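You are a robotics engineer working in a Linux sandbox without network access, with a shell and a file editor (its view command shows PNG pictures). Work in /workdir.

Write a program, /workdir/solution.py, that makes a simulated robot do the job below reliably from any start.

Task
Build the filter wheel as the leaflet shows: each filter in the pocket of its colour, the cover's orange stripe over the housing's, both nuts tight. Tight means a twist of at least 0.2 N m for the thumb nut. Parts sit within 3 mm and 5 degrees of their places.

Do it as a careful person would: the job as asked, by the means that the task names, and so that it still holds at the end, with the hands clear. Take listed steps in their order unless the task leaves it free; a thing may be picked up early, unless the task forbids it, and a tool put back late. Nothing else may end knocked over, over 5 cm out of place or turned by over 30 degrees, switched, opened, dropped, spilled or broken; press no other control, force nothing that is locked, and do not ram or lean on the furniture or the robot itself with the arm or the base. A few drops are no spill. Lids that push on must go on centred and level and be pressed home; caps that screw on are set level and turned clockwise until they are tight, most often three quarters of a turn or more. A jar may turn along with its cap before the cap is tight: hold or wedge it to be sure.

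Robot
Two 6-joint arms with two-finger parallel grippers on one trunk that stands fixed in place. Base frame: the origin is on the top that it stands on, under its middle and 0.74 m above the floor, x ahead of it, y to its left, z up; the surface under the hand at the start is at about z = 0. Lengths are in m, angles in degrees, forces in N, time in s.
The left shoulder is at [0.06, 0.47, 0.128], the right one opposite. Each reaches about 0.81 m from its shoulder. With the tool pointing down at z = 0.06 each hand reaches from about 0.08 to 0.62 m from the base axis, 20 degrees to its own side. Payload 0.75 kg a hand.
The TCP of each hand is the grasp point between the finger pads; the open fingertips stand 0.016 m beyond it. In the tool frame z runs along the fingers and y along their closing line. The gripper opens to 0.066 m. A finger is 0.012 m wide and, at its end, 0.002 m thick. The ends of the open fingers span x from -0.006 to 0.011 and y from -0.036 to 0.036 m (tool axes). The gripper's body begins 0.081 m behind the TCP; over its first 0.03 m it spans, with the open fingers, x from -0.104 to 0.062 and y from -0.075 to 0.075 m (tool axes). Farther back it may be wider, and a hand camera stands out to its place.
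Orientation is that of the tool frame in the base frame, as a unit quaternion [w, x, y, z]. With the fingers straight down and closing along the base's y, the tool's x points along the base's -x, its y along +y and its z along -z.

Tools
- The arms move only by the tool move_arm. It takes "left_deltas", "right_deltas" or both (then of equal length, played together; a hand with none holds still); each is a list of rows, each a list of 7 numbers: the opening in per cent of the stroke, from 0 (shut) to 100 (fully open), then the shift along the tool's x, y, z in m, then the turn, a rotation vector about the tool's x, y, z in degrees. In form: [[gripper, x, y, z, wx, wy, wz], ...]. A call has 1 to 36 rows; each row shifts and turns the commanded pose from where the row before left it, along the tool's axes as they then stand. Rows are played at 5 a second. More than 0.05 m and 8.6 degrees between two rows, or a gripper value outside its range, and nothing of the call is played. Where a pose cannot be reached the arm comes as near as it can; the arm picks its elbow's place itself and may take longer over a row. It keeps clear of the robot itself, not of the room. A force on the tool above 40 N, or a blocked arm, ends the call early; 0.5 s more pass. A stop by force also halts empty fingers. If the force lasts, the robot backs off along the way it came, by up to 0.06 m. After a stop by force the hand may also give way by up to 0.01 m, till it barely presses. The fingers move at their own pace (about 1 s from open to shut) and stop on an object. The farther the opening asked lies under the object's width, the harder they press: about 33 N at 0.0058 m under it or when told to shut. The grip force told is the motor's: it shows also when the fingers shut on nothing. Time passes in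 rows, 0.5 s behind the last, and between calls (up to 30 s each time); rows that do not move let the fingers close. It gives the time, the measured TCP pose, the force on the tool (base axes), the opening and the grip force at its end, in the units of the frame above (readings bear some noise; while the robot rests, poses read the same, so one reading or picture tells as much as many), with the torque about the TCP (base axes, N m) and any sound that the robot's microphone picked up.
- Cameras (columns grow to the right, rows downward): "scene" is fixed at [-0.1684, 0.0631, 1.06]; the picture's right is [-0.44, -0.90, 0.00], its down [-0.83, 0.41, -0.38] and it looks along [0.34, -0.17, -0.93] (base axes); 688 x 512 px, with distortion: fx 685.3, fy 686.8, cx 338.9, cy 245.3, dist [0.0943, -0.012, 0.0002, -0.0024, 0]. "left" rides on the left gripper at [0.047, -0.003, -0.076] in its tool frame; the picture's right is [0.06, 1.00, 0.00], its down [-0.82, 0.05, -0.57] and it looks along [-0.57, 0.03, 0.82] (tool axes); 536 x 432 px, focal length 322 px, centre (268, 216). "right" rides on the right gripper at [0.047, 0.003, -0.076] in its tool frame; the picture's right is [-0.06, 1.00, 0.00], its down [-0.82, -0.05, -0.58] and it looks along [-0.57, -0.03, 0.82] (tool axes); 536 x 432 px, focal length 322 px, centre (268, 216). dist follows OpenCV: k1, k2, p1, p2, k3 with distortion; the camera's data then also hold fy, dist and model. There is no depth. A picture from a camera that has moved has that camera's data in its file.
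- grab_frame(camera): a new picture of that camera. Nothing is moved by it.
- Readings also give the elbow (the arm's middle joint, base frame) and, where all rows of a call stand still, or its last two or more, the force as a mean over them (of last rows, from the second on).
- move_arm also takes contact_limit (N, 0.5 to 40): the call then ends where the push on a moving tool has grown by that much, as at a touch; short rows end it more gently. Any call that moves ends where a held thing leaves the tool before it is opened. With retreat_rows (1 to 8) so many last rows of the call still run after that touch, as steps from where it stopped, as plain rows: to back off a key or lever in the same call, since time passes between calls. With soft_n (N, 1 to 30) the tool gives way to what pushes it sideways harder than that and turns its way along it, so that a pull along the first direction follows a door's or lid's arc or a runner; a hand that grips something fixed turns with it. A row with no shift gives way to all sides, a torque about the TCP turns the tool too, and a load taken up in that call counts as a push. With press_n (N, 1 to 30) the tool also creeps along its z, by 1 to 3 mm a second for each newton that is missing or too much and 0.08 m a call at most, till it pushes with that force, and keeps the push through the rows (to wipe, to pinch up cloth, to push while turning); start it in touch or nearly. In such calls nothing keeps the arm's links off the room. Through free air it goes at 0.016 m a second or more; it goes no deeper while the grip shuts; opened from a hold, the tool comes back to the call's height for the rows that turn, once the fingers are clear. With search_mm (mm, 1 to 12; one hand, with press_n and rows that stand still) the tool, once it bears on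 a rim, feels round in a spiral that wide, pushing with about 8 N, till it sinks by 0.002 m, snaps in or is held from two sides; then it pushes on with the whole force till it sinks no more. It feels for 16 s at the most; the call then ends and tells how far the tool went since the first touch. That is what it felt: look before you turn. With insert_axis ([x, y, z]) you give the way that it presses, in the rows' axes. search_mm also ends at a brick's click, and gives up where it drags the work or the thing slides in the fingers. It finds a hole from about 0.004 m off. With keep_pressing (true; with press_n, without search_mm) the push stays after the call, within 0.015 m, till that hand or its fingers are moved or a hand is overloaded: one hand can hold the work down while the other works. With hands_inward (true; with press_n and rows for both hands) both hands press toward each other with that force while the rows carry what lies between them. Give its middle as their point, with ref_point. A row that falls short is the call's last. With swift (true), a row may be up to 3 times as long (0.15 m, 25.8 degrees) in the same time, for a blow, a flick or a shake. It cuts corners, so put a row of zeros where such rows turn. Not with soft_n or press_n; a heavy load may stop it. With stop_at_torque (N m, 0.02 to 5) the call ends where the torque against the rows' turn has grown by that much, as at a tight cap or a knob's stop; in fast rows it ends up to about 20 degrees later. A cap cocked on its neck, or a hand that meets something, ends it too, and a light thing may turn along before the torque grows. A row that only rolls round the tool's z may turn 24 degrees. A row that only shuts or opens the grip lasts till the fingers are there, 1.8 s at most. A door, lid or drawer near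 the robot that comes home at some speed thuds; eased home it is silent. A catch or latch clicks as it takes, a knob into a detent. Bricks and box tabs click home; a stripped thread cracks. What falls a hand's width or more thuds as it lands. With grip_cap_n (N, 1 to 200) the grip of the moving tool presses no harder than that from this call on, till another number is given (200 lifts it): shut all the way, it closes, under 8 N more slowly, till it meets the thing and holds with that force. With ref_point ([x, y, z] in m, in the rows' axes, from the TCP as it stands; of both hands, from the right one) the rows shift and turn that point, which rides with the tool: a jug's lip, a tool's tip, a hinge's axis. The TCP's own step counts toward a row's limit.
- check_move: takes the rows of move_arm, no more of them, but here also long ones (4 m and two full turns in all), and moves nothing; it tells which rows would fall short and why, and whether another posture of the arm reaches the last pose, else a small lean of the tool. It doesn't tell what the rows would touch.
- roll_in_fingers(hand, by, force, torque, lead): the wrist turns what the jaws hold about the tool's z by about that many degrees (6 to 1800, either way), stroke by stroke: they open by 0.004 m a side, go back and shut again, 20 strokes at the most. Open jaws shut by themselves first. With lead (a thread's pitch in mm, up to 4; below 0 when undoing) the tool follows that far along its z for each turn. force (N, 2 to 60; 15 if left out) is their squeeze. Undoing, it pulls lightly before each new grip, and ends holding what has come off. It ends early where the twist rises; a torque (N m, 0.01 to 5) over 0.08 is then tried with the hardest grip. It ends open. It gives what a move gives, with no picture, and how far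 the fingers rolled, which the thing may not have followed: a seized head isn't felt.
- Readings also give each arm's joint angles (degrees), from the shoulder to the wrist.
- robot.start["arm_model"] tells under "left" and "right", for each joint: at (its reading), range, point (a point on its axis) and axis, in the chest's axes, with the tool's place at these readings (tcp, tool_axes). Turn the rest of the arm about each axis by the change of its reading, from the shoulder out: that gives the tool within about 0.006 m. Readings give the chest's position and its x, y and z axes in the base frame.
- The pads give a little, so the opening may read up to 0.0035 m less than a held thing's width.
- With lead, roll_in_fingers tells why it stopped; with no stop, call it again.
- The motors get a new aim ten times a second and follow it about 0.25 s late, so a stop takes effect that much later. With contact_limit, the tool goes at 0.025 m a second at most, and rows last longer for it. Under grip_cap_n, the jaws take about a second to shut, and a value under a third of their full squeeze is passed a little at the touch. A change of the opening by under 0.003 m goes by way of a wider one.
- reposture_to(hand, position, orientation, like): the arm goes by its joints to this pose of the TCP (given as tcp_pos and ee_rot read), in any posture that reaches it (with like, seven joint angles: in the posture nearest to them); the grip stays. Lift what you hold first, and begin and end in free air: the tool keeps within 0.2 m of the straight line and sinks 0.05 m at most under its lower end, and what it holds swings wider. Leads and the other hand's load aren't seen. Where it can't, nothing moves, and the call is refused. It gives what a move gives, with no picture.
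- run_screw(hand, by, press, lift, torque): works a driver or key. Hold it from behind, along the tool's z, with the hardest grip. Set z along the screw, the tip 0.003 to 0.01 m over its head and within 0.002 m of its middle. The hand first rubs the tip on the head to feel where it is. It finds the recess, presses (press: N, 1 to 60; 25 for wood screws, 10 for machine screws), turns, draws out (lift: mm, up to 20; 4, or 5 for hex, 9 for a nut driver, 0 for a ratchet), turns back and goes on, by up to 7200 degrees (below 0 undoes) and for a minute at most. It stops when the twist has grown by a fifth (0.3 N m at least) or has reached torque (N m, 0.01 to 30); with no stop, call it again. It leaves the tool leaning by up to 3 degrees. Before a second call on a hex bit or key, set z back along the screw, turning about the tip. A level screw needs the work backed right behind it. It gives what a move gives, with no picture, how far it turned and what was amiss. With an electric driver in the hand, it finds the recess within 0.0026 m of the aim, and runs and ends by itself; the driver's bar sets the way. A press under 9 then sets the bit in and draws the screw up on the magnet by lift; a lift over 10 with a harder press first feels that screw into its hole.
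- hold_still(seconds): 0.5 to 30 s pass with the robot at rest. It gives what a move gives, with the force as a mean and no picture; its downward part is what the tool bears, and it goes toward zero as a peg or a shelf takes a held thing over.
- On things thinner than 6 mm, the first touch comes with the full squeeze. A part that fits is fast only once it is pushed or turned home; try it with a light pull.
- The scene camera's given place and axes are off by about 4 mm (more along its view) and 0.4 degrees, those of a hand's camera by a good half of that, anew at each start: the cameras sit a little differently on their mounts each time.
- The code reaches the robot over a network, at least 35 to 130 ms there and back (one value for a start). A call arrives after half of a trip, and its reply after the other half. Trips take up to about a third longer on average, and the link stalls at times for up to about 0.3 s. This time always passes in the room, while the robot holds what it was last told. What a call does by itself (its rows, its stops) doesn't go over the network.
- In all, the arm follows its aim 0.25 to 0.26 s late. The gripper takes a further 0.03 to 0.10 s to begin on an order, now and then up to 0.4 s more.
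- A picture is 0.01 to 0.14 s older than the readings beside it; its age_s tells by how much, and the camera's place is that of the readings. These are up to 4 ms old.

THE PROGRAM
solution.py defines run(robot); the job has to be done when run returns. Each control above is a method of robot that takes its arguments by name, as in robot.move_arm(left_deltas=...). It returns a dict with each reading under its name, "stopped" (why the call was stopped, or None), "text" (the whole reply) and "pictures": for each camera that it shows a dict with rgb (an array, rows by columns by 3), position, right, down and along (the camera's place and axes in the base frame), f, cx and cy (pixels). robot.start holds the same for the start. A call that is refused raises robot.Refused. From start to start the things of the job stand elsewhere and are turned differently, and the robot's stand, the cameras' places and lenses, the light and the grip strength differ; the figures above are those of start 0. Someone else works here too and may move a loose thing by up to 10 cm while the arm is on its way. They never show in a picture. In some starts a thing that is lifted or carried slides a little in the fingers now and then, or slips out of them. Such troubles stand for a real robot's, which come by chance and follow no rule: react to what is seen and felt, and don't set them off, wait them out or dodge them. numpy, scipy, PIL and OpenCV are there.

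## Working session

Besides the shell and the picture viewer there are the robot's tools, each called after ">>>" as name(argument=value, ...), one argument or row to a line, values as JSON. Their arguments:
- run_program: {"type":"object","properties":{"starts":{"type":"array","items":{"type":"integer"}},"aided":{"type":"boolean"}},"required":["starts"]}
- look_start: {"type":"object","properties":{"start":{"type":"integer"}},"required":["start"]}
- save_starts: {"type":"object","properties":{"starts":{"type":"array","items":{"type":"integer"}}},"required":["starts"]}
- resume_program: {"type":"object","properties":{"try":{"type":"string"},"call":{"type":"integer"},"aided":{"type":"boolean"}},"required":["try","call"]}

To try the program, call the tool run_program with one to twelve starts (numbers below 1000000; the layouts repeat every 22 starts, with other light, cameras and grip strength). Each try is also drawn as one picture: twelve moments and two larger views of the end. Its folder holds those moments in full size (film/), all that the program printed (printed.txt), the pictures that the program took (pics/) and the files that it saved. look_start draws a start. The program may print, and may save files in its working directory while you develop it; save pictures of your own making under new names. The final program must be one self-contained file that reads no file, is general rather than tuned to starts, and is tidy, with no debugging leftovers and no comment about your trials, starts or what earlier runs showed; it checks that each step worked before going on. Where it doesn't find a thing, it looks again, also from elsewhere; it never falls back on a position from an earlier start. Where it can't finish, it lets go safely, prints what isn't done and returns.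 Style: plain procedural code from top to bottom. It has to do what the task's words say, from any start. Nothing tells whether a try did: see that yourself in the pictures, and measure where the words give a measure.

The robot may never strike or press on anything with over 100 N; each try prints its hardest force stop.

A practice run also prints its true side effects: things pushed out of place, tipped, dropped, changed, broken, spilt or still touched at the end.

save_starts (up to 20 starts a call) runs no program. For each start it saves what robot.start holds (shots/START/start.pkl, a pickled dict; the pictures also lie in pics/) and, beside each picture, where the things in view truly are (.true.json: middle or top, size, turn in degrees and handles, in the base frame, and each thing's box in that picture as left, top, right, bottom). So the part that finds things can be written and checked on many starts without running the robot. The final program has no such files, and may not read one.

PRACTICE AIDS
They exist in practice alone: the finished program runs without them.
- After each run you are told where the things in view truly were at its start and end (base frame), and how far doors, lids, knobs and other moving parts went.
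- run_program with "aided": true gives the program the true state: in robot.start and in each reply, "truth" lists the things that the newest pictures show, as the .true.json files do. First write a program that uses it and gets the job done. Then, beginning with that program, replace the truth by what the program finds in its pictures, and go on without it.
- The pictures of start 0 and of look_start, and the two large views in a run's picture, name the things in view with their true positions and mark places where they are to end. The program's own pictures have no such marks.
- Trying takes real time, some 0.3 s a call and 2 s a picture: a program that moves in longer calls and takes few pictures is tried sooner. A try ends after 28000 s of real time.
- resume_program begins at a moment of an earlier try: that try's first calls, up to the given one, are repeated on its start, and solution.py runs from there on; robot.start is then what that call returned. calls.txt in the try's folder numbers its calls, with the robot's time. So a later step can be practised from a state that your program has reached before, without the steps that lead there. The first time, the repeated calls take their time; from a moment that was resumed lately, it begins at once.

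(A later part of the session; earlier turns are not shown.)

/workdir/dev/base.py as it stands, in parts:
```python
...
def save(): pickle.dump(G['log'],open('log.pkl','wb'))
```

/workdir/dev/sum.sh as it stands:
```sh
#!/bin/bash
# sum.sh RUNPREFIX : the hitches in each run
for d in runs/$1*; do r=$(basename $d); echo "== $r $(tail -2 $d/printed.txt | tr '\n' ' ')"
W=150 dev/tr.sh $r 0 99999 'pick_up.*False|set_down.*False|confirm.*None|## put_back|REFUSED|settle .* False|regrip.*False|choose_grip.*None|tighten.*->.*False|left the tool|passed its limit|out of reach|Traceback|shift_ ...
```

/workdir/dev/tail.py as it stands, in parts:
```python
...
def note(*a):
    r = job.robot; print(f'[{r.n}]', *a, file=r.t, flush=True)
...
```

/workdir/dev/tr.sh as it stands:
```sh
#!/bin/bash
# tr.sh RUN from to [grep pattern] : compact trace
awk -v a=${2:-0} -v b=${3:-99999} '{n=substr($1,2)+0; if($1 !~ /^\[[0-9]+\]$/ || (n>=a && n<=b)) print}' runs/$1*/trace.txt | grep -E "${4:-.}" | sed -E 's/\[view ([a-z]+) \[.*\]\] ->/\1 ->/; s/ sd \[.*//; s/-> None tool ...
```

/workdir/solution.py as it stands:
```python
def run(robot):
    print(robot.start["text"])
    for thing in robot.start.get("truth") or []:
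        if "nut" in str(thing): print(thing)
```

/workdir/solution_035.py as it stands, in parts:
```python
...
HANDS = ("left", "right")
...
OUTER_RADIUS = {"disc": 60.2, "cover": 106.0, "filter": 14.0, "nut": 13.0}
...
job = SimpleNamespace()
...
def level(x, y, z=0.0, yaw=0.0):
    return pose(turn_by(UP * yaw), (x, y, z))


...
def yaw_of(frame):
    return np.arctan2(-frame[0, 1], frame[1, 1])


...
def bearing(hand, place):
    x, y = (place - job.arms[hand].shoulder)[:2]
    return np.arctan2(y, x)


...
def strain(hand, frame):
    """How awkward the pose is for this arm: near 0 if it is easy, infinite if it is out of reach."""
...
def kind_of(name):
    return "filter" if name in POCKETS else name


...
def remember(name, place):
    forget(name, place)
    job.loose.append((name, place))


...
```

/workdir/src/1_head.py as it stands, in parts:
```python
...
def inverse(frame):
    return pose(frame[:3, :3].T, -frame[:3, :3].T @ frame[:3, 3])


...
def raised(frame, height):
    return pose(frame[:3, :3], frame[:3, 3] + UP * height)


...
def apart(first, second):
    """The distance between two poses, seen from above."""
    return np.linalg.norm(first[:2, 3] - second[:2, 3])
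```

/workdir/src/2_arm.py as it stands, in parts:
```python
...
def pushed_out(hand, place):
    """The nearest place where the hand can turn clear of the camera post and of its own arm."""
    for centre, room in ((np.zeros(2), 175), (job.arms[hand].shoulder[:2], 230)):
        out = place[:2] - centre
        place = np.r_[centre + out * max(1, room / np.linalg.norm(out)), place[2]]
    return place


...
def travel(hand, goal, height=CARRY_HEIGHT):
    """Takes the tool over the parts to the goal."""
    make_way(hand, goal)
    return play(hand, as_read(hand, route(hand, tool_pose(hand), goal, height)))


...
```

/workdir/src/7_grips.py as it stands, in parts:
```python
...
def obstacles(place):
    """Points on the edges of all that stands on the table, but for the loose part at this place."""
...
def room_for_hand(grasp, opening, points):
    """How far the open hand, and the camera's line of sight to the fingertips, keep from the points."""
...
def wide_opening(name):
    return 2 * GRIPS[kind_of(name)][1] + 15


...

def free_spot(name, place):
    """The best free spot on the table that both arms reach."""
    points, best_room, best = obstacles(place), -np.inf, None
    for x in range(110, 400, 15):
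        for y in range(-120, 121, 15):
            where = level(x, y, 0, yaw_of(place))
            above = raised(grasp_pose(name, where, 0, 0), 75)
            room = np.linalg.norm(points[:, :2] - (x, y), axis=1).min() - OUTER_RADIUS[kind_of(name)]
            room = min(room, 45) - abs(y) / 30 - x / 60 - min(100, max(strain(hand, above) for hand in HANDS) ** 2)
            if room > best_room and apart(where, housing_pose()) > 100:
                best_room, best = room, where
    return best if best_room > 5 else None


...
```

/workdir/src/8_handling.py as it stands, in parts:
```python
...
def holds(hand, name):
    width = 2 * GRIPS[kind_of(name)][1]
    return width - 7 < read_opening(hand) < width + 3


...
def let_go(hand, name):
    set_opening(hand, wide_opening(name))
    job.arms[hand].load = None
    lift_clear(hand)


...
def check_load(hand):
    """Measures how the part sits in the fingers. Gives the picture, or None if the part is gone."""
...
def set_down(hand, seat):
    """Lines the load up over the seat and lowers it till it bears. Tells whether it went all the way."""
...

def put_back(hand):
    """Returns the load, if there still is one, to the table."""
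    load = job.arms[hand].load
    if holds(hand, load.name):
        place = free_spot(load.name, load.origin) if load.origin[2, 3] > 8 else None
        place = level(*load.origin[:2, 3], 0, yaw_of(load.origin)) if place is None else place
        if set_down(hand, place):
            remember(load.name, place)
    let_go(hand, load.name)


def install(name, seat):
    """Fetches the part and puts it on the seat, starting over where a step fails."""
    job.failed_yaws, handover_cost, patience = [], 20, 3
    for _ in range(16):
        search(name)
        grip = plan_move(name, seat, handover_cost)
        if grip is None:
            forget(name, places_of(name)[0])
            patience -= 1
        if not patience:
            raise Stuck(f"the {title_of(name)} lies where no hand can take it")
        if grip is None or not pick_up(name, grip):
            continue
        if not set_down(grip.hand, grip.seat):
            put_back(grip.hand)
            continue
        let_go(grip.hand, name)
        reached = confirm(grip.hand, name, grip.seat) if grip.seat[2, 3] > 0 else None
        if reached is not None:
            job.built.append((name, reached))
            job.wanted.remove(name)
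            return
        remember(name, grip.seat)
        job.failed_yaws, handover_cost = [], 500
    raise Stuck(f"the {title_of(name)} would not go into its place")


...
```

```bash
cd /workdir && cp solution_035.py solution.py && cat dev/build_x.sh src/x_drop.py && python - <<'E'
p='src/7_grips.py'; s=open(p).read()
s=s.replace('''def free_spot(name, place):
''','''def room_for_part(name, place, points):
    return np.linalg.norm(points[:, :2] - place[:2, 3], axis=1).min() - OUTER_RADIUS[kind_of(name)]


def free_spot(name, place):
''')
old='''            room = np.linalg.norm(points[:, :2] - (x, y), axis=1).min() - OUTER_RADIUS[kind_of(name)]
            room = min(room, 45) - abs(y) / 30 - x / 60 - min(100, max(strain(hand, above) for hand in HANDS) ** 2)
'''
new='''            room = min(room_for_part(name, where, points), 45) - abs(y) / 30 - x / 60
            room -= min(100, max(strain(hand, above) for hand in HANDS) ** 2)
'''
assert old in s
open(p,'w').write(s.replace(old,new))
p='src/8_handling.py'; s=open(p).read()
old=s[s.index('def put_back(hand):'):s.index('def install(name, seat):')]
new='''def resting_place(hand, name, origin):
    """The place on the table that a part came from, or a free spot if it is cramped there."""
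    place, other, points = level(*origin[:2, 3], 0, yaw_of(origin)), free_spot(name, origin), obstacles(origin)
    if other is None or room_for_part(name, place, points) > min(room_for_part(name, other, points), 25):
        return place
    return other @ level(0, 0, 0, bearing(hand, other[:3, 3]) - bearing(hand, place[:3, 3]))


def put_back(hand):
    """Returns the load, if there still is one, to the table."""
    load = job.arms[hand].load
    if holds(hand, load.name):
        place = resting_place(hand, load.name, load.origin)
        if set_down(hand, place):
            remember(load.name, place)
    let_go(hand, load.name)


'''
open(p,'w').write(s.replace(old,new))
E
diff -r src src_bak035
```

```text
cd /workdir/src; cat [0-9]_*.py ../dev/tail.py $1 > ../solution.py; python -m py_compile ../solution.py && wc -l ../solution.py

_rng = np.random.default_rng()
_left = {2: 2, 1: 2}
def carry_over(hand, grasp, release):
    job.arms[hand].opening = wide_opening("nut")
    travel(hand, raised(grasp, 45)); descend(hand, grasp, 25, 1.2); set_opening(hand, 0); lift_clear(hand, 50)
    travel(hand, raised(release, 45)); settle(hand, raised(release, 25), 1.5)
    shift_up(hand, release[2, 3] - 1 - tool_pose(hand)[2, 3], 3, contact_limit=15)
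    let_go(hand, "nut")

_set_down1 = set_down
def set_down(hand, seat):
    load, n = job.arms[hand].load, job.wanted.count("nut")
    if load.name != "nut" or seat[2, 3] == 0 or not _left[n]:
        return _set_down1(hand, seat)
    _left[n] -= 1
    mode = _rng.choice(["rim", "head", "drop"])
    points = obstacles(None)
    if mode == "drop":
        p = np.array([_rng.uniform(150, 380), _rng.uniform(200, 300) * SIDE[hand], 95])
        g = pointing_down(p, bearing(hand, p) + _rng.uniform(-2, 2)) @ nudge((0, 0, 0, 0, _rng.uniform(-.7, .7), 0))
        travel(hand, g); job.arms[hand].opening = 40; a = _rng.uniform(0, 7)
        play(hand, [level(12 * k * np.cos(a), 12 * k * np.sin(a)) @ job.arms[hand].aim for k in (1, 2, 3)])
        print('drop', p.round(), end='; '); note('TEST drop', p)
        return False
    via = max((level(x, y * SIDE[hand]) for x, y in ((340, 390), (300, 280), (260, 360))), key=lambda w: np.linalg.norm(points[:, :2] - w[:2, 3], axis=1).min())
    via = level(*via[:2, 3], 0, bearing(hand, via[:3, 3]))
    _set_down1(hand, via); let_go(hand, "nut")
    if mode == "head":
        carry_over(hand, knurl_grasp(via, 0, 0, -45), knurl_grasp(via, 1, 0, 40))
    q = 1 + (mode == "head")
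    for _ in range(400):
        goal = level(_rng.uniform(40, 480), _rng.uniform(-100, 540) * SIDE[hand], 0, _rng.uniform(0, 7))
        r = knurl_grasp(goal, q, 0, 40)
        if awkwardness(hand, r, points) < 3 and abs(goal[1, 3]) + 2 * (450 - goal[0, 3]) > 250 and within_reach(hand, r): break
    carry_over(hand, knurl_grasp(via, q - 1, 0, -45), r)
    print(mode, goal[:2, 3].round(), end='; '); note('TEST', mode, _brief(goal))
    job.arms[hand].load = load
    return False
_wrap('stand_up', True); _wrap('fit_fallen'); _wrap('locate')
diff -r src/7_grips.py src_bak035/7_grips.py
119,122d118
< def room_for_part(name, place, points):
<     return np.linalg.norm(points[:, :2] - place[:2, 3], axis=1).min() - OUTER_RADIUS[kind_of(name)]
< 
< 
130,131c126,127
<             room = min(room_for_part(name, where, points), 45) - abs(y) / 30 - x / 60
<             room -= min(100, max(strain(hand, above) for hand in HANDS) ** 2)
---
>             room = np.linalg.norm(points[:, :2] - (x, y), axis=1).min() - OUTER_RADIUS[kind_of(name)]
>             room = min(room, 45) - abs(y) / 30 - x / 60 - min(100, max(strain(hand, above) for hand in HANDS) ** 2)
diff -r src/8_handling.py src_bak035/8_handling.py
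186,193d185
< def resting_place(hand, name, origin):
<     """The place on the table that a part came from, or a free spot if it is cramped there."""
<     place, other, points = level(*origin[:2, 3], 0, yaw_of(origin)), free_spot(name, origin), obstacles(origin)
<     if other is None or room_for_part(name, place, points) > min(room_for_part(name, other, points), 25):
<         return place
<     return other @ level(0, 0, 0, bearing(hand, other[:3, 3]) - bearing(hand, place[:3, 3]))
< 
< 
198c190,191
<         place = resting_place(hand, load.name, load.origin)
---
>         place = free_spot(load.name, load.origin) if load.origin[2, 3] > 8 else None
>         place = level(*load.origin[:2, 3], 0, yaw_of(load.origin)) if place is None else place
```

```bash
cd /workdir && cat > src/x_back.py <<'E'

_done = set()
_set_down1 = set_down
def set_down(hand, seat):
    load = job.arms[hand].load
    key = (load.name, job.wanted.count("nut"))
    if seat[2, 3] == 0 or key in _done:
        return _set_down1(hand, seat)
    _done.add(key)
    _, gap, _ = SEATS[kind_of(load.name)]
    travel(hand, raised(seat, gap + 20) @ inverse(load.pose), CARRY_HEIGHT + (20 if load.name == "cover" else 0))
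    check_load(hand)
    note('TEST back', load.name)
    return False
_rest0 = resting_place
def resting_place(hand, name, origin):
    place = _rest0(hand, name, origin); points = obstacles(origin)
    if apart(place, origin) > 1:
        print(name, origin[:2, 3].round(), round(room_for_part(name, origin, points)), '->', place[:2, 3].round(), round(room_for_part(name, place, points)), end='; ')
    return place
E
bash dev/build_x.sh x_back.py
```

```text
1662 ../solution.py
```

>>> run_program(
  starts=[5501,5,7,10,11,15],
  aided=true,
)

```text
start 5501: the program ran to its end; ended at 1270 s after 633 calls; force stops 0; side effects: none; picture: runs/038_start5501/film.png
truly, at the start (base frame, m): filter disc middle [0.32, 0.191, 0.012], turned -100.0 degrees; red filter middle [0.127, -0.357, 0.009], turned -92.0 degrees; yellow filter middle [0.32, -0.442, 0.009], turned -1.0 degrees; green filter middle [0.246, 0.323, 0.009], turned -158.0 degrees; blue filter middle [0.161, -0.208, 0.009], turned -87.0 degrees; purple filter middle [0.036, 0.191, 0.009], turned 64.0 degrees; clear cover middle [0.326, -0.265, 0.011], turned 6.0 degrees; thumb nut middle [0.168, 0.005, 0.008], turned 16.0 degrees; thumb nut middle [0.186, 0.053, 0.008], turned -4.0 degrees
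truly, at the end (base frame, m): filter disc middle [0.275, -0.03, 0.023], turned -90.0 degrees; red filter middle [0.317, -0.03, 0.023], turned -40.0 degrees; yellow filter middle [0.288, -0.07, 0.023], turned 5.0 degrees; green filter middle [0.241, -0.054, 0.023], turned 9.0 degrees; blue filter middle [0.241, -0.005, 0.023], turned 77.0 degrees; purple filter middle [0.288, 0.009, 0.023], turned -44.0 degrees; clear cover middle [0.275, -0.029, 0.043], turned -90.0 degrees; thumb nut middle [0.335, -0.09, 0.045], turned -146.0 degrees; thumb nut middle [0.215, 0.03, 0.045], turned -160.0 degrees
red [ 125. -360.] 10 -> [110. -45.] 49; nut [168.   3.] 17 -> [110.   0.] 56; nut [185.  51.] 8 -> [110.   0.] 56; The filter wheel is built.
calls 633 clock 1269.7 cpu 65.1

start 5: the program ran to its end; ended at 1173 s after 609 calls; force stops 0; side effects: none; picture: runs/038_start5/film.png
truly, at the start (base frame, m): filter disc middle [0.379, 0.121, 0.012], turned 93.0 degrees; red filter middle [0.114, -0.155, 0.009], turned 72.0 degrees; yellow filter middle [0.111, -0.272, 0.009], turned 40.0 degrees; green filter middle [0.164, 0.207, 0.009], turned -53.0 degrees; blue filter middle [0.105, -0.353, 0.009], turned -117.0 degrees; purple filter middle [0.268, 0.243, 0.009], turned 35.0 degrees; clear cover middle [0.364, -0.356, 0.011], turned 95.0 degrees; thumb nut middle [0.166, 0.083, 0.008], turned 56.0 degrees; thumb nut middle [0.237, 0.179, 0.008], turned 87.0 degrees
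truly, at the end (base frame, m): filter disc middle [0.275, -0.03, 0.023], turned -91.0 degrees; red filter middle [0.317, -0.031, 0.023], turned -101.0 degrees; yellow filter middle [0.287, -0.07, 0.023], turned -25.0 degrees; green filter middle [0.24, -0.054, 0.023], turned 141.0 degrees; blue filter middle [0.241, -0.005, 0.023], turned 57.0 degrees; purple filter middle [0.288, 0.009, 0.023], turned 65.0 degrees; clear cover middle [0.274, -0.029, 0.043], turned -90.0 degrees; thumb nut middle [0.335, -0.09, 0.045], turned 14.0 degrees; thumb nut middle [0.215, 0.03, 0.045], turned -6.0 degrees
blue [  99. -353.] 6 -> [110.   0.] 55; The filter wheel is built.
calls 609 clock 1172.8 cpu 58.8

start 7: the program ran to its end; ended at 1292 s after 657 calls; force stops 0; side effects: none; picture: runs/038_start7/film.png
truly, at the start (base frame, m): filter disc middle [0.416, 0.085, 0.012], turned -76.0 degrees; red filter middle [0.087, -0.301, 0.009], turned 5.0 degrees; yellow filter middle [0.159, -0.167, 0.009], turned -87.0 degrees; green filter middle [0.297, 0.205, 0.009], turned -154.0 degrees; blue filter middle [0.271, -0.421, 0.009], turned 0.0 degrees; purple filter middle [0.172, 0.373, 0.009], turned -141.0 degrees; clear cover middle [0.323, -0.201, 0.011], turned -67.0 degrees; thumb nut middle [0.167, 0.031, 0.008], turned -110.0 degrees; thumb nut middle [0.387, 0.273, 0.008], turned 44.0 degrees; leaflet middle [0.625, -0.025, 0.133], turned -87.0 degrees
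truly, at the end (base frame, m): filter disc middle [0.275, -0.03, 0.023], turned -91.0 degrees; red filter middle [0.317, -0.031, 0.023], turned 51.0 degrees; yellow filter middle [0.287, -0.07, 0.023], turned 41.0 degrees; green filter middle [0.241, -0.055, 0.023], turned 21.0 degrees; blue filter middle [0.241, -0.005, 0.023], turned 44.0 degrees; purple filter middle [0.288, 0.009, 0.023], turned -178.0 degrees; clear cover middle [0.275, -0.029, 0.043], turned -90.0 degrees; thumb nut middle [0.335, -0.09, 0.045], turned -81.0 degrees; thumb nut middle [0.215, 0.03, 0.045], turned 101.0 degrees
disc [415.  87.] 21 -> [110. -75.] 28; red [ 129. -349.] 22 -> [110. -15.] 47; nut [165.  32.] 20 -> [110.   0.] 56; The filter wheel is built.
calls 657 clock 1292.0 cpu 64.0

start 10: the program ran to its end; ended at 1275 s after 641 calls; force stops 2, the hardest at 40 N; side effects: none; picture: runs/038_start10/film.png
truly, at the start (base frame, m): filter disc middle [0.363, 0.11, 0.012], turned -155.0 degrees; red filter middle [0.381, -0.057, 0.009], turned -103.0 degrees; yellow filter middle [0.174, -0.17, 0.009], turned 12.0 degrees; green filter middle [0.25, 0.339, 0.009], turned 107.0 degrees; blue filter middle [0.104, -0.29, 0.009], turned -155.0 degrees; purple filter middle [0.21, 0.23, 0.009], turned -26.0 degrees; clear cover middle [0.339, -0.368, 0.011], turned -41.0 degrees; thumb nut middle [0.225, 0.117, 0.008], turned 154.0 degrees; thumb nut middle [0.132, 0.009, 0.008], turned 153.0 degrees; leaflet middle [0.593, -0.068, 0.133], turned -92.0 degrees
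truly, at the end (base frame, m): filter disc middle [0.275, -0.03, 0.023], turned -90.0 degrees; red filter middle [0.317, -0.029, 0.023], turned -150.0 degrees; yellow filter middle [0.288, -0.069, 0.023], turned -40.0 degrees; green filter middle [0.241, -0.054, 0.023], turned 82.0 degrees; blue filter middle [0.241, -0.005, 0.023], turned -1.0 degrees; purple filter middle [0.288, 0.01, 0.023], turned 17.0 degrees; clear cover middle [0.274, -0.029, 0.043], turned -90.0 degrees; thumb nut middle [0.215, 0.03, 0.045], turned -118.0 degrees; thumb nut middle [0.335, -0.09, 0.045], turned -85.0 degrees; ramp block middle [0.226, 0.835, 0.029], turned -90.0 degrees
disc [366. 110.] 8 -> [110. -90.] 28; red [383. -57.] 15 -> [110. -60.] 47; The filter wheel is built.
calls 641 clock 1274.5 cpu 59.7

start 11: the program ran to its end; ended at 1294 s after 641 calls; force stops 0; side effects: none; picture: runs/038_start11/film.png
truly, at the start (base frame, m): filter disc middle [0.339, 0.166, 0.012], turned -142.0 degrees; red filter middle [0.036, -0.254, 0.009], turned 27.0 degrees; yellow filter middle [0.127, -0.28, 0.009], turned 19.0 degrees; green filter middle [0.344, 0.365, 0.009], turned 71.0 degrees; blue filter middle [0.031, -0.197, 0.009], turned -18.0 degrees; purple filter middle [0.202, 0.271, 0.009], turned -106.0 degrees; clear cover middle [0.306, -0.317, 0.011], turned 54.0 degrees; thumb nut middle [0.064, 0.172, 0.008], turned 87.0 degrees; thumb nut middle [0.096, 0.252, 0.008], turned -103.0 degrees; leaflet middle [0.555, -0.056, 0.133], turned -94.0 degrees
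truly, at the end (base frame, m): filter disc middle [0.225, 0.02, 0.023], turned -89.0 degrees; red filter middle [0.267, 0.021, 0.023], turned 19.0 degrees; yellow filter middle [0.238, -0.019, 0.023], turned 147.0 degrees; green filter middle [0.191, -0.005, 0.023], turned -143.0 degrees; blue filter middle [0.191, 0.045, 0.023], turned 127.0 degrees; purple filter middle [0.238, 0.06, 0.023], turned 106.0 degrees; clear cover middle [0.225, 0.021, 0.043], turned -90.0 degrees; thumb nut middle [0.285, -0.04, 0.045], turned 54.0 degrees; thumb nut middle [0.165, 0.08, 0.045], turned 2.0 degrees
The filter wheel is built.
calls 641 clock 1293.5 cpu 60.4

start 15: the program ran to its end; ended at 1296 s after 690 calls; force stops 0; side effects: none; picture: runs/038_start15/film.png
truly, at the start (base frame, m): filter disc middle [0.34, 0.188, 0.012], turned 112.0 degrees; red filter middle [0.107, -0.27, 0.009], turned -3.0 degrees; yellow filter middle [0.226, -0.147, 0.009], turned -90.0 degrees; green filter middle [0.178, 0.181, 0.009], turned -97.0 degrees; blue filter middle [0.172, -0.295, 0.009], turned 154.0 degrees; purple filter middle [0.123, 0.262, 0.009], turned 9.0 degrees; clear cover middle [0.374, -0.26, 0.011], turned 165.0 degrees; thumb nut middle [0.105, -0.009, 0.008], turned 130.0 degrees; thumb nut middle [0.109, 0.068, 0.008], turned -154.0 degrees; leaflet middle [0.619, 0.061, 0.133], turned -88.0 degrees
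truly, at the end (base frame, m): filter disc middle [0.275, -0.03, 0.023], turned -90.0 degrees; red filter middle [0.317, -0.029, 0.023], turned 7.0 degrees; yellow filter middle [0.288, -0.069, 0.023], turned -71.0 degrees; green filter middle [0.241, -0.054, 0.023], turned 101.0 degrees; blue filter middle [0.241, -0.005, 0.023], turned 156.0 degrees; purple filter middle [0.288, 0.01, 0.023], turned -119.0 degrees; clear cover middle [0.274, -0.029, 0.043], turned -90.0 degrees; thumb nut middle [0.215, 0.03, 0.045], turned -12.0 degrees; thumb nut middle [0.335, -0.09, 0.045], turned -41.0 degrees
blue [ 143. -359.] 20 -> [140. -75.] 42; The filter wheel is built.
calls 690 clock 1295.6 cpu 62.7
```

```bash
cd /workdir && dev/sum.sh 038 40 | grep -v -E "put_back|set_down" | head -50; grep -n "> move_arm" runs/038_start10/trace.txt | grep -v "torque" | cut -c1-260
```

```text
== 038_start10 disc [366. 110.] 8 -> [110. -90.] 28; red [383. -57.] 15 -> [110. -60.] 47; The filter wheel is built. calls 641 clock 1274.5 cpu 59.7 
[42] >  26 (left hand): the force on the tool passed its limit at 40 N (the readings are f
[43] >  3 (left hand): the force on the tool passed its limit at 40 N (the readings are fr
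[43] settle left False calls 1 goal [108.94 -91.65 56.91] miss [12.06 12.13 3.84] [1.24 2.
== 038_start11 The filter wheel is built. calls 641 clock 1293.5 cpu 60.4 
[226] pick_up [blue right c0.2 y100 l0 (33.0 -196.8) False
== 038_start15 blue [ 143. -359.] 20 -> [140. -75.] 42; The filter wheel is built. calls 690 clock 1295.6 cpu 62.7 
[225] pick_up [blue right c0.2 y60 l0 (169.8 -299.6) False
== 038_start5 blue [  99. -353.] 6 -> [110.   0.] 55; The filter wheel is built. calls 609 clock 1172.8 cpu 58.8 
[31] pick_up [disc left c0.5 y30 l0 (379.0 115.1) False
[36] pick_up [disc left c0.7 y210 l0 (371.9 123.9) False
[406] shift_up [right -20.52 3] -> True 
== 038_start5501 red [ 125. -360.] 10 -> [110. -45.] 49; nut [168.   3.] 17 -> [110.   0.] 56; nut [185.  51.] 8 -> [110.   0.] 56; The filter wheel is built. calls 633 clock 1269.7 cpu 65.1 
[406] shift_up [right -20.52 3] -> True 
== 038_start7 disc [415.  87.] 21 -> [110. -75.] 28; red [ 129. -349.] 22 -> [110. -15.] 47; nut [165.  32.] 20 -> [110.   0.] 56; The filter wheel is built. calls 657 clock 1292.0 cpu 64.0 
[81] pick_up [red right c0.1 y80 l0 (86.9 -302.1) False
[85] pick_up [red right c0.4 y170 l0 (87.7 -300.8) False
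41:[42]    > move_arm stopped in row 26 (left hand): the force on the tool passed its limit at 40 N (the readings are from after the stop); the commanded pose is now the measured one | clock: 107.0 / stops so far: 1, the hardest at 40 N / stopped in row 26 (le
42:[43]    > move_arm stopped in row 3 (left hand): the force on the tool passed its limit at 40 N (the readings are from after the stop); the commanded pose is now the measured one | clock: 108.2 / stops so far: 2, the hardest at 40 N / stopped in row 3 (left
265:[248]    > move_arm stopped in row 8 (right hand): the force on the tool changed by as much as was asked; the commanded pose now lies on the row's line, as far along as the tool got | clock: 478.6 / stops so far: 2, the hardest at 40 N / stopped in row 8 (
```

```bash
cd /workdir && W=200 dev/tr.sh 038_start10 36 62; python - <<'E'
import pickle, numpy as np
from PIL import Image
f=open('/workdir/runs/038_start10/log.pkl','rb'); L=[pickle.load(f) for _ in range(56)]
ims=[]
for i,(n,k,r) in enumerate(L):
    if i>=39 and not isinstance(r,str):
        if n=='move_arm': print(i+1, r['left_tcp_pos'], r['left_force'], r['left_joint angles'], r['left_elbow'], r['right_tcp_pos'])
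        if n=='grab_frame': ims.append(Image.fromarray(list(r['pictures'].values())[0]['rgb']).resize((402,324)))
s=Image.new('RGB',(402*len(ims),324))
for i,im in enumerate(ims): s.paste(im,(402*i,0))
s.save('/workdir/view/b10.png')
E
```

```text
[36] settle left True calls 4 goal [366.4 107.9 52.21] miss [ 0.37 -0.55 -0.11] [ 0.15 -0.06 0.13]
[37] shift_up [left -25.11] -> True tool<365.2 107.8 26.5 y-90.2 t0.2> op=44.9 F=[0.9, -0.6, 3.8] Tz=-0.07
[38] set_opening [left 0] tool<365.1 108.1 24.9 y-90.3 t0.2> op=29.7 F=[-1.5, 2.9, 4.2] Tz=-0.02
[39] shift_up [left 50 10] -> True tool<361.7 112.3 54.9 y-89.9 t2.3> op=29.5 F=[1.7, -2.2, -9.6] Tz=0.06 held=[ 2.43 1.41 24.95] part<362.4 115.4 30.0 y-65.3 t2.5>
[39] pick_up [disc grip(left cost=0.1 yaw=270 lean=0 from=<365.4 108.8 0.0 y-64.0 t0.0> seat=<277.1 -30.0 12.0 y-0.0 t0.0>)] -> True 
[41] fit_part [view disc [<277.2 -29.9 60.5 y0.0 t0.4>] 3] -> fit<277.2 -31.3 60.6 y0.1 t0.6> n=236 s=0.99 
[41] check_load [left] -> view tool<278.8 -32.2 85.5 y-24.6 t0.1> op=29.5 F=[1.1, -2.0, 1.6] Tz=-0.03 held=[ 1.9 0.12 24.91] part<277.2 -31.3 60.6 y0.1 t0.6>
[41] TEST back disc
[41] ## put_back [left] t=100.4
[41] free_spot [disc <366.4 110.4 -0.1 y-65.6 t0.3>] -> <110.0 -90.0 0.0 y-65.6 t0.0> 
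[42] > move_arm stopped in row 26 (left hand): the force on the tool passed its limit at 40 N (the readings are from after the stop); the commanded pose is now the measured one | clock: 107.0 / stops 
[43] > move_arm stopped in row 3 (left hand): the force on the tool passed its limit at 40 N (the readings are from after the stop); the commanded pose is now the measured one | clock: 108.2 / stops s
[43] settle left False calls 1 goal [108.94 -91.65 56.91] miss [12.06 12.13 3.84] [1.24 2.88 0.27]
[44] fit_part [view disc [<127.2 -85.9 28.2 y-101.3 t3.1>] 3] -> fit<126.6 -86.9 28.1 y-98.8 t1.9> n=231 s=0.95 
[44] check_load [left] -> view tool<125.8 -88.9 53.0 y-125.9 t3.5> op=29.5 F=[-2.3, 12.4, -2.1] Tz=-0.03 held=[ 0.77 0.24 25.01] part<126.6 -86.9 28.1 y-98.8 t1.9>
[47] settle left True calls 3 goal [108.4 -92.33 56.86] miss [-0.37 -0.38 -1.3 ] [-0.02 -0.13 0.13]
[48] shift_up [left -36.77 3] -> True tool<106.9 -95.0 26.7 y-128.2 t4.2> op=29.5 F=[1.2, -10.3, 10.0] Tz=0.07 held=[ 0.77 0.24 25.01] part<108.5 -93.0 1.8 y-101.1 t0.6>
[49] fit_part [view disc [<108.5 -93.0 1.8 y-101.1 t0.6>] 3] -> fit<108.6 -92.9 1.9 y-101.0 t0.4> n=236 s=0.97 
[49] check_load [left] -> view tool<106.9 -95.0 26.7 y-128.2 t4.2> op=29.5 F=[1.2, -10.3, 10.0] Tz=0.07 held=[ 0.94 0.26 24.96] part<108.6 -92.9 1.9 y-101.0 t0.4>
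[49] set_down [left <110.0 -90.0 0.0 y-101.0 t0.0>] -> True 
[50] set_opening [left 45.00] tool<105.7 -94.6 25.6 y-128.3 t4.3> op=45.3 F=[-1.3, 12.6, 3.1] Tz=0.01 held=[ 0.94 0.26 24.96] part<107.3 -92.4 0.8 y-101.0 t0.3>
[51] shift_up [left 60 10] -> True tool<105.7 -92.6 80.1 y-127.8 t4.6> op=45.6 F=[-1.3, 17.8, -3.3] Tz=0.01
[51] put_back [left] -> None 
[53] within_reach [right <112.3 -89.1 27.3 y20.0 t0.0>] -> True 
[54] within_reach [right <275.8 -27.9 39.3 y120.9 t0.0>] -> True 
[54] choose_grip [[273 items]] -> grip(right cost=0.3 yaw=20 lean=0 from=<110.0 -90.0 0.0 y-101.0 t0.0> seat=<277.1 -30.0 12.0 y-0.0 t0.0>) 
[56] fit_part [view disc [<110.0 -90.0 0.0 y-101.0 t0.0> <109.5 -94.5 0.0 y-100.0 t0.0>] 10] -> fit<109.7 -94.7 2.2 y-100.8 t0.1> n=345 s=0.99 
[58] settle right True calls 2 goal [112.03 -93.85 54.53] miss [-0.46 0.05 0.57] [-0.3 -0.05 0.01]
[59] fit_part [view disc [<109.7 -94.7 2.2 y-100.8 t0.1>] 3] -> fit<109.4 -94.9 1.9 y-100.8 t0.1> n=295 s=0.99 
[60] settle right True calls 1 goal [111.81 -94.04 54.15] miss [0.43 0.68 0.42] [-0.04 -0.33 -0.31]
[61] shift_up [right -24.58] -> True tool<109.5 -93.1 29.8 y20.4 t0.3> op=44.8 F=[0.9, 1.3, 5.9] Tz=0.06
[62] set_opening [right 0] tool<108.7 -93.6 28.4 y20.4 t0.1> op=29.3 F=[-0.6, -5.5, 2.5] Tz=-0.02
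40 [0.2773, -0.0277, 0.0908] [1.1, -2.0, 1.6] [64.9, 42.3, 0.0, 51.4, 4.1, 87.0, 43.6] [0.1645, 0.2493, 0.309] [0.3268, -0.4404, 0.1928]
42 [0.113, -0.0865, 0.0577] [-2.2, 12.0, -0.3] [83.2, 55.4, 0.0, 33.4, 3.9, 97.5, -39.5] [0.0916, 0.1908, 0.2491] [0.3267, -0.4404, 0.1928]
43 [0.1262, -0.0846, 0.0592] [-2.3, 12.4, -2.1] [82.0, 52.0, 0.0, 39.6, 3.3, 92.6, -40.6] [0.0944, 0.2022, 0.2633] [0.3268, -0.4404, 0.1928]
45 [0.1104, -0.0883, 0.0628] [-1.0, 11.3, -2.5] [84.2, 54.3, 0.0, 34.3, 1.7, 96.5, -40.8] [0.0869, 0.195, 0.2541] [0.3268, -0.4405, 0.1929]
46 [0.1088, -0.0871, 0.0625] [-0.9, 21.1, -5.1] [84.5, 53.1, 0.0, 36.7, 1.4, 94.8, -40.4] [0.0879, 0.1972, 0.2612] [0.3268, -0.4405, 0.1929]
47 [0.1083, -0.0881, 0.0635] [-0.8, 13.3, -1.5] [84.4, 53.6, 0.0, 35.5, 1.7, 95.7, -40.6] [0.0893, 0.1933, 0.2553] [0.3268, -0.4405, 0.1929]
48 [0.1077, -0.0908, 0.0324] [1.2, -10.3, 10.0] [84.5, 54.4, 0.0, 40.0, 1.8, 89.9, -40.3] [0.0866, 0.1921, 0.253] [0.3268, -0.4405, 0.1929]
50 [0.1062, -0.0905, 0.0312] [-1.3, 12.6, 3.1] [84.6, 54.5, 0.0, 40.0, 1.8, 90.0, -40.2] [0.0865, 0.1909, 0.2526] [0.3267, -0.4405, 0.1929]
51 [0.1066, -0.0881, 0.0858] [-1.3, 17.8, -3.3] [84.6, 54.1, 0.0, 30.4, 1.8, 100.3, -40.2] [0.0857, 0.195, 0.2578] [0.3267, -0.4405, 0.1929]
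52 [0.3197, 0.4595, 0.1859] [-7.0, -0.6, -4.0] [1.9, -17.0, 0.0, 115.9, 0.5, 82.8, 0.9] [0.0266, 0.4719, 0.4301] [0.3267, -0.4405, 0.193]
55 [0.3202, 0.4593, 0.1866] [-5.3, 0.2, -2.3] [1.9, -16.9, 0.0, 115.8, 0.5, 82.8, 1.0] [0.0319, 0.4722, 0.4317] [0.1101, -0.0959, 0.0954]
```

View /workdir/view/b10.png

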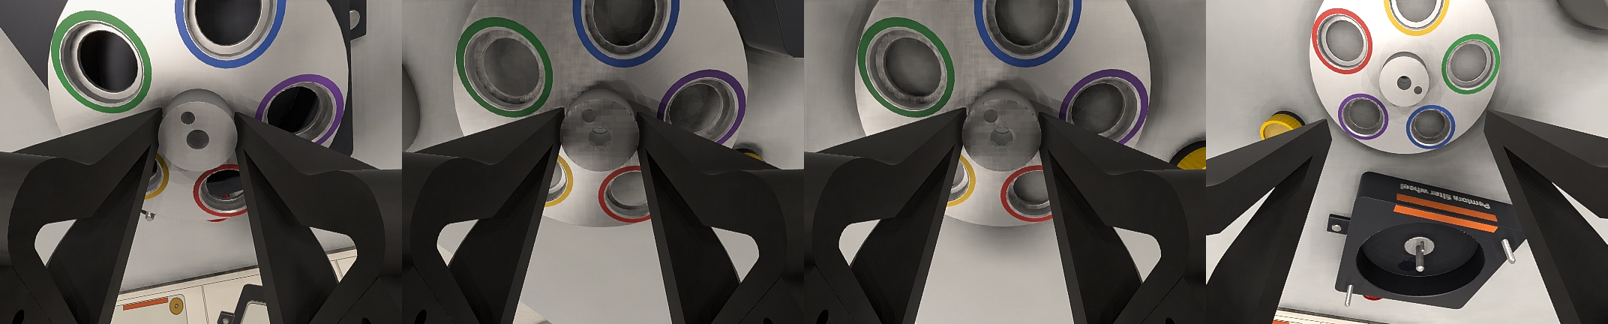

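```bash
cd /workdir && python - <<'E'
p='src/8_handling.py'; s=open(p).read()
old=s[s.index('def resting_place('):s.index('def put_back(hand):')]
new='''def resting_place(hand, load):
    """The place on the table that the load came from, or a nearby one if it or the hand is cramped there."""
    name, origin, points, ways = load.name, load.origin[:3, 3], obstacles(None), []
    radius = OUTER_RADIUS[kind_of(name)]
    grid = product(np.arange(50 + radius, 440 - radius, 30), range(-420, 421, 30))
    for where in [origin] + [pushed_out(hand, np.r_[x, y, 0.0]) for x, y in grid]:
        place = level(*where[:2], 0, yaw_of(load.origin) + bearing(hand, where) - bearing(hand, origin))
        release = place @ inverse(load.pose)
        room = min(room_for_part(name, place, points), room_for_hand(release, wide_opening(name), points), 25)
        ways.append((apart(place, load.origin) / 30 + min(strain(hand, raised(release, 75)), 50) - room, place))
    return min(ways, key=lambda way: way[0])[1]


'''
s=s.replace(old,new).replace('resting_place(hand, load.name, load.origin)','resting_place(hand, load)')
open(p,'w').write(s)
p='src/x_back.py'; s=open(p).read()
s=s.replace('''def resting_place(hand, name, origin):
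    place = _rest0(hand, name, origin); points = obstacles(origin)''','''def resting_place(hand, load):
    name, origin = load.name, load.origin
    place = _rest0(hand, load); points = obstacles(origin)''')
open(p,'w').write(s)
E
bash dev/build_x.sh x_back.py
```

```text
1668 ../solution.py
```

>>> run_program(
  starts=[5501,10,7,0,2,8,13,18],
  aided=true,
)

```text
start 5501: the program ran to its end; ended at 1272 s after 642 calls; force stops 0; side effects: none; picture: runs/039_start5501/film.png
truly, at the start (base frame, m): filter disc middle [0.32, 0.191, 0.012], turned -100.0 degrees; red filter middle [0.127, -0.357, 0.009], turned -92.0 degrees; yellow filter middle [0.32, -0.442, 0.009], turned -1.0 degrees; green filter middle [0.246, 0.323, 0.009], turned -158.0 degrees; blue filter middle [0.161, -0.208, 0.009], turned -87.0 degrees; purple filter middle [0.036, 0.191, 0.009], turned 64.0 degrees; clear cover middle [0.326, -0.265, 0.011], turned 6.0 degrees; thumb nut middle [0.168, 0.005, 0.008], turned 16.0 degrees; thumb nut middle [0.186, 0.053, 0.008], turned -4.0 degrees
truly, at the end (base frame, m): filter disc middle [0.275, -0.03, 0.023], turned -89.0 degrees; red filter middle [0.317, -0.03, 0.023], turned -68.0 degrees; yellow filter middle [0.288, -0.07, 0.023], turned 8.0 degrees; green filter middle [0.241, -0.055, 0.023], turned 8.0 degrees; blue filter middle [0.241, -0.006, 0.023], turned 78.0 degrees; purple filter middle [0.287, 0.01, 0.023], turned -44.0 degrees; clear cover middle [0.275, -0.029, 0.043], turned -90.0 degrees; thumb nut middle [0.335, -0.09, 0.045], turned 36.0 degrees; thumb nut middle [0.215, 0.03, 0.045], turned 158.0 degrees
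red [ 125. -359.] 11 -> [ 196. -284.] 41; nut [168.   3.] 17 -> [147. -95.] 38; nut [185.  51.] 9 -> [163.  64.] 33; The filter wheel is built.
calls 642 clock 1271.7 cpu 62.7

start 10: the program ran to its end; ended at 1243 s after 623 calls; force stops 0; side effects: none; picture: runs/039_start10/film.png
truly, at the start (base frame, m): filter disc middle [0.363, 0.11, 0.012], turned -155.0 degrees; red filter middle [0.381, -0.057, 0.009], turned -103.0 degrees; yellow filter middle [0.174, -0.17, 0.009], turned 12.0 degrees; green filter middle [0.25, 0.339, 0.009], turned 107.0 degrees; blue filter middle [0.104, -0.29, 0.009], turned -155.0 degrees; purple filter middle [0.21, 0.23, 0.009], turned -26.0 degrees; clear cover middle [0.339, -0.368, 0.011], turned -41.0 degrees; thumb nut middle [0.225, 0.117, 0.008], turned 154.0 degrees; thumb nut middle [0.132, 0.009, 0.008], turned 153.0 degrees; leaflet middle [0.593, -0.068, 0.133], turned -92.0 degrees
truly, at the end (base frame, m): filter disc middle [0.275, -0.03, 0.023], turned -91.0 degrees; red filter middle [0.317, -0.03, 0.023], turned -105.0 degrees; yellow filter middle [0.288, -0.07, 0.023], turned -41.0 degrees; green filter middle [0.241, -0.054, 0.023], turned 82.0 degrees; blue filter middle [0.241, -0.005, 0.023], turned -7.0 degrees; purple filter middle [0.288, 0.01, 0.023], turned 15.0 degrees; clear cover middle [0.274, -0.029, 0.043], turned -90.0 degrees; thumb nut middle [0.215, 0.03, 0.045], turned -119.0 degrees; thumb nut middle [0.335, -0.09, 0.045], turned -84.0 degrees; ramp block middle [0.226, 0.835, 0.029], turned -90.0 degrees
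disc [367. 111.] 8 -> [350. 150.] 43; red [384. -58.] 15 -> [394. -60.] 25; The filter wheel is built.
calls 623 clock 1243.4 cpu 61.0

start 7: the program ran to its end; ended at 1263 s after 643 calls; force stops 0; side effects: none; picture: runs/039_start7/film.png
truly, at the start (base frame, m): filter disc middle [0.416, 0.085, 0.012], turned -76.0 degrees; red filter middle [0.087, -0.301, 0.009], turned 5.0 degrees; yellow filter middle [0.159, -0.167, 0.009], turned -87.0 degrees; green filter middle [0.297, 0.205, 0.009], turned -154.0 degrees; blue filter middle [0.271, -0.421, 0.009], turned 0.0 degrees; purple filter middle [0.172, 0.373, 0.009], turned -141.0 degrees; clear cover middle [0.323, -0.201, 0.011], turned -67.0 degrees; thumb nut middle [0.167, 0.031, 0.008], turned -110.0 degrees; thumb nut middle [0.387, 0.273, 0.008], turned 44.0 degrees; leaflet middle [0.625, -0.025, 0.133], turned -87.0 degrees
truly, at the end (base frame, m): filter disc middle [0.275, -0.03, 0.023], turned -90.0 degrees; red filter middle [0.317, -0.03, 0.023], turned -165.0 degrees; yellow filter middle [0.288, -0.07, 0.023], turned 42.0 degrees; green filter middle [0.241, -0.055, 0.023], turned 21.0 degrees; blue filter middle [0.241, -0.006, 0.023], turned 44.0 degrees; purple filter middle [0.288, 0.01, 0.023], turned -178.0 degrees; clear cover middle [0.275, -0.029, 0.043], turned -90.0 degrees; thumb nut middle [0.335, -0.09, 0.045], turned -104.0 degrees; thumb nut middle [0.215, 0.03, 0.045], turned 102.0 degrees
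cover [ 323. -200.] -24 -> [ 306. -270.] 36; nut [165.  32.] 20 -> [158.  75.] 42; The filter wheel is built.
calls 643 clock 1263.0 cpu 65.9

start 0: the program ran to its end; ended at 1196 s after 581 calls; force stops 0; side effects: none; picture: runs/039_start0/film.png
truly, at the start (base frame, m): filter disc middle [0.29, 0.213, 0.012], turned -83.0 degrees; red filter middle [0.338, -0.104, 0.009], turned 142.0 degrees; yellow filter middle [0.156, -0.155, 0.009], turned 135.0 degrees; green filter middle [0.092, 0.298, 0.009], turned -122.0 degrees; blue filter middle [0.073, -0.139, 0.009], turned 7.0 degrees; purple filter middle [0.087, 0.173, 0.009], turned 139.0 degrees; clear cover middle [0.263, -0.341, 0.011], turned 157.0 degrees; thumb nut middle [0.015, 0.09, 0.008], turned -22.0 degrees; thumb nut middle [0.145, 0.182, 0.008], turned -180.0 degrees; leaflet middle [0.523, -0.057, 0.133], turned -85.0 degrees
truly, at the end (base frame, m): filter disc middle [0.225, 0.02, 0.023], turned -91.0 degrees; red filter middle [0.267, 0.019, 0.023], turned -78.0 degrees; yellow filter middle [0.237, -0.02, 0.023], turned -99.0 degrees; green filter middle [0.191, -0.004, 0.023], turned 81.0 degrees; blue filter middle [0.192, 0.045, 0.023], turned 142.0 degrees; purple filter middle [0.239, 0.059, 0.023], turned 20.0 degrees; clear cover middle [0.224, 0.021, 0.043], turned -90.0 degrees; thumb nut middle [0.165, 0.08, 0.045], turned 15.0 degrees; thumb nut middle [0.285, -0.04, 0.045], turned 56.0 degrees; leaflet middle [0.523, -0.057, 0.133], turned -85.0 degrees
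red [ 249. -135.] 41 -> [ 244. -150.] 55; blue [  79. -139.] 104 -> [  82. -154.] 114; purple [ 92. 172.] 34 -> [ 64. 180.] 61; nut [20. 88.] 36 -> [ 68. 161.] 102; The filter wheel is built.
calls 581 clock 1196.2 cpu 69.1

start 2: the program ran to its end; ended at 1266 s after 636 calls; force stops 0; side effects: none; picture: runs/039_start2/film.png
truly, at the start (base frame, m): filter disc middle [0.481, 0.321, 0.012], turned -55.0 degrees; red filter middle [0.098, -0.32, 0.009], turned -16.0 degrees; yellow filter middle [0.218, -0.135, 0.009], turned 32.0 degrees; green filter middle [0.252, 0.182, 0.009], turned -66.0 degrees; blue filter middle [0.232, -0.384, 0.009], turned -111.0 degrees; purple filter middle [0.39, 0.196, 0.009], turned -29.0 degrees; clear cover middle [0.366, -0.224, 0.011], turned -163.0 degrees; thumb nut middle [0.141, 0.132, 0.008], turned 17.0 degrees; thumb nut middle [0.334, 0.199, 0.008], turned 66.0 degrees; leaflet middle [0.629, -0.038, 0.133], turned -97.0 degrees
truly, at the end (base frame, m): filter disc middle [0.275, 0.02, 0.023], turned -91.0 degrees; red filter middle [0.317, 0.019, 0.023], turned 64.0 degrees; yellow filter middle [0.287, -0.02, 0.023], turned 172.0 degrees; green filter middle [0.241, -0.004, 0.023], turned 118.0 degrees; blue filter middle [0.242, 0.045, 0.023], turned 93.0 degrees; purple filter middle [0.289, 0.059, 0.023], turned 171.0 degrees; clear cover middle [0.274, 0.02, 0.043], turned -90.0 degrees; thumb nut middle [0.335, -0.04, 0.045], turned -147.0 degrees; thumb nut middle [0.215, 0.08, 0.045], turned 134.0 degrees
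purple [391. 200.] 28 -> [394. 180.] 35; nut [110.   0.] 56 -> [153. -90.] 53; The filter wheel is built.
calls 636 clock 1265.8 cpu 65.2

start 8: the program ran to its end; ended at 1338 s after 678 calls; force stops 0; side effects: none; picture: runs/039_start8/film.png
truly, at the start (base frame, m): filter disc middle [0.3, 0.182, 0.012], turned -122.0 degrees; red filter middle [0.236, -0.342, 0.009], turned -40.0 degrees; yellow filter middle [0.055, -0.175, 0.009], turned -117.0 degrees; green filter middle [0.02, 0.099, 0.009], turned -169.0 degrees; blue filter middle [0.277, -0.272, 0.009], turned 140.0 degrees; purple filter middle [0.416, 0.007, 0.009], turned 156.0 degrees; clear cover middle [0.401, -0.192, 0.011], turned 0.0 degrees; thumb nut middle [0.082, 0.018, 0.008], turned -149.0 degrees; thumb nut middle [0.327, 0.309, 0.008], turned -37.0 degrees; leaflet middle [0.619, 0.066, 0.133], turned -93.0 degrees
truly, at the end (base frame, m): filter disc middle [0.275, 0.02, 0.023], turned -89.0 degrees; red filter middle [0.317, 0.021, 0.023], turned 10.0 degrees; yellow filter middle [0.289, -0.019, 0.023], turned -7.0 degrees; green filter middle [0.242, -0.005, 0.023], turned 146.0 degrees; blue filter middle [0.241, 0.044, 0.023], turned 156.0 degrees; purple filter middle [0.287, 0.06, 0.023], turned -154.0 degrees; clear cover middle [0.274, 0.02, 0.043], turned -90.0 degrees; thumb nut middle [0.215, 0.08, 0.045], turned -115.0 degrees; thumb nut middle [0.335, -0.04, 0.045], turned 105.0 degrees
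disc [296. 183.] 4 -> [290. 210.] 29; green [ 16. 100.] 45 -> [ 69. 161.] 116; purple [412.   7.] 50 -> [424.  90.] 62; nut [109. -45.] 45 -> [147. -95.] 55; nut [78. 19.] 26 -> [127. 121.] 62; The filter wheel is built.
calls 678 clock 1337.8 cpu 67.5

start 13: the program ran to its end; ended at 1195 s after 577 calls; force stops 0; side effects: none; picture: runs/039_start13/film.png
truly, at the start (base frame, m): filter disc middle [0.289, 0.195, 0.012], turned 55.0 degrees; red filter middle [0.285, -0.335, 0.009], turned -85.0 degrees; yellow filter middle [0.111, -0.204, 0.009], turned 58.0 degrees; green filter middle [0.398, 0.33, 0.009], turned -126.0 degrees; blue filter middle [0.094, -0.107, 0.009], turned 121.0 degrees; purple filter middle [0.245, -0.213, 0.009], turned 146.0 degrees; clear cover middle [0.368, -0.176, 0.011], turned -1.0 degrees; thumb nut middle [0.08, 0.181, 0.008], turned 25.0 degrees; thumb nut middle [0.162, 0.255, 0.008], turned -160.0 degrees; leaflet middle [0.579, 0.006, 0.133], turned -95.0 degrees
truly, at the end (base frame, m): filter disc middle [0.225, 0.02, 0.023], turned -91.0 degrees; red filter middle [0.266, 0.02, 0.023], turned 153.0 degrees; yellow filter middle [0.237, -0.02, 0.023], turned -10.0 degrees; green filter middle [0.191, -0.004, 0.023], turned -162.0 degrees; blue filter middle [0.191, 0.045, 0.023], turned -83.0 degrees; purple filter middle [0.238, 0.06, 0.023], turned 75.0 degrees; clear cover middle [0.224, 0.02, 0.043], turned -90.0 degrees; thumb nut middle [0.285, -0.04, 0.045], turned -27.0 degrees; thumb nut middle [0.165, 0.08, 0.045], turned -71.0 degrees
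blue [  99. -103.] 67 -> [ 126. -122.] 64; purple [ 251. -211.] 32 -> [ 244. -240.] 38; The filter wheel is built.
calls 577 clock 1195.1 cpu 57.5

start 18: the program ran to its end; ended at 1288 s after 629 calls; force stops 0; side effects: none; picture: runs/039_start18/film.png
truly, at the start (base frame, m): filter disc middle [0.312, 0.162, 0.012], turned 30.0 degrees; red filter middle [0.251, -0.37, 0.009], turned -131.0 degrees; yellow filter middle [0.33, -0.125, 0.009], turned -19.0 degrees; green filter middle [0.161, 0.226, 0.009], turned -155.0 degrees; blue filter middle [0.083, -0.058, 0.009], turned -19.0 degrees; purple filter middle [0.159, 0.137, 0.009], turned 83.0 degrees; clear cover middle [0.384, -0.318, 0.011], turned 13.0 degrees; thumb nut middle [0.303, 0.3, 0.008], turned 77.0 degrees; thumb nut middle [0.028, 0.121, 0.008], turned 59.0 degrees; leaflet middle [0.587, 0.016, 0.133], turned -90.0 degrees
truly, at the end (base frame, m): filter disc middle [0.275, -0.03, 0.023], turned -91.0 degrees; red filter middle [0.317, -0.031, 0.023], turned -73.0 degrees; yellow filter middle [0.287, -0.07, 0.023], turned -96.0 degrees; green filter middle [0.241, -0.054, 0.023], turned 41.0 degrees; blue filter middle [0.241, -0.005, 0.023], turned 35.0 degrees; purple filter middle [0.288, 0.009, 0.023], turned -45.0 degrees; clear cover middle [0.274, -0.029, 0.043], turned -90.0 degrees; thumb nut middle [0.335, -0.09, 0.045], turned -142.0 degrees; thumb nut middle [0.215, 0.03, 0.045], turned 138.0 degrees
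yellow [ 332. -123.] 5 -> [ 364. -150.] 37; blue [ 84. -56.] 45 -> [ 128. -120.] 62; nut [110.  -0.] 55 -> [ 127. -121.] 65; nut [ 28. 122.] 71 -> [ 68. 161.] 120; The filter wheel is built.
calls 629 clock 1288.3 cpu 72.6
```

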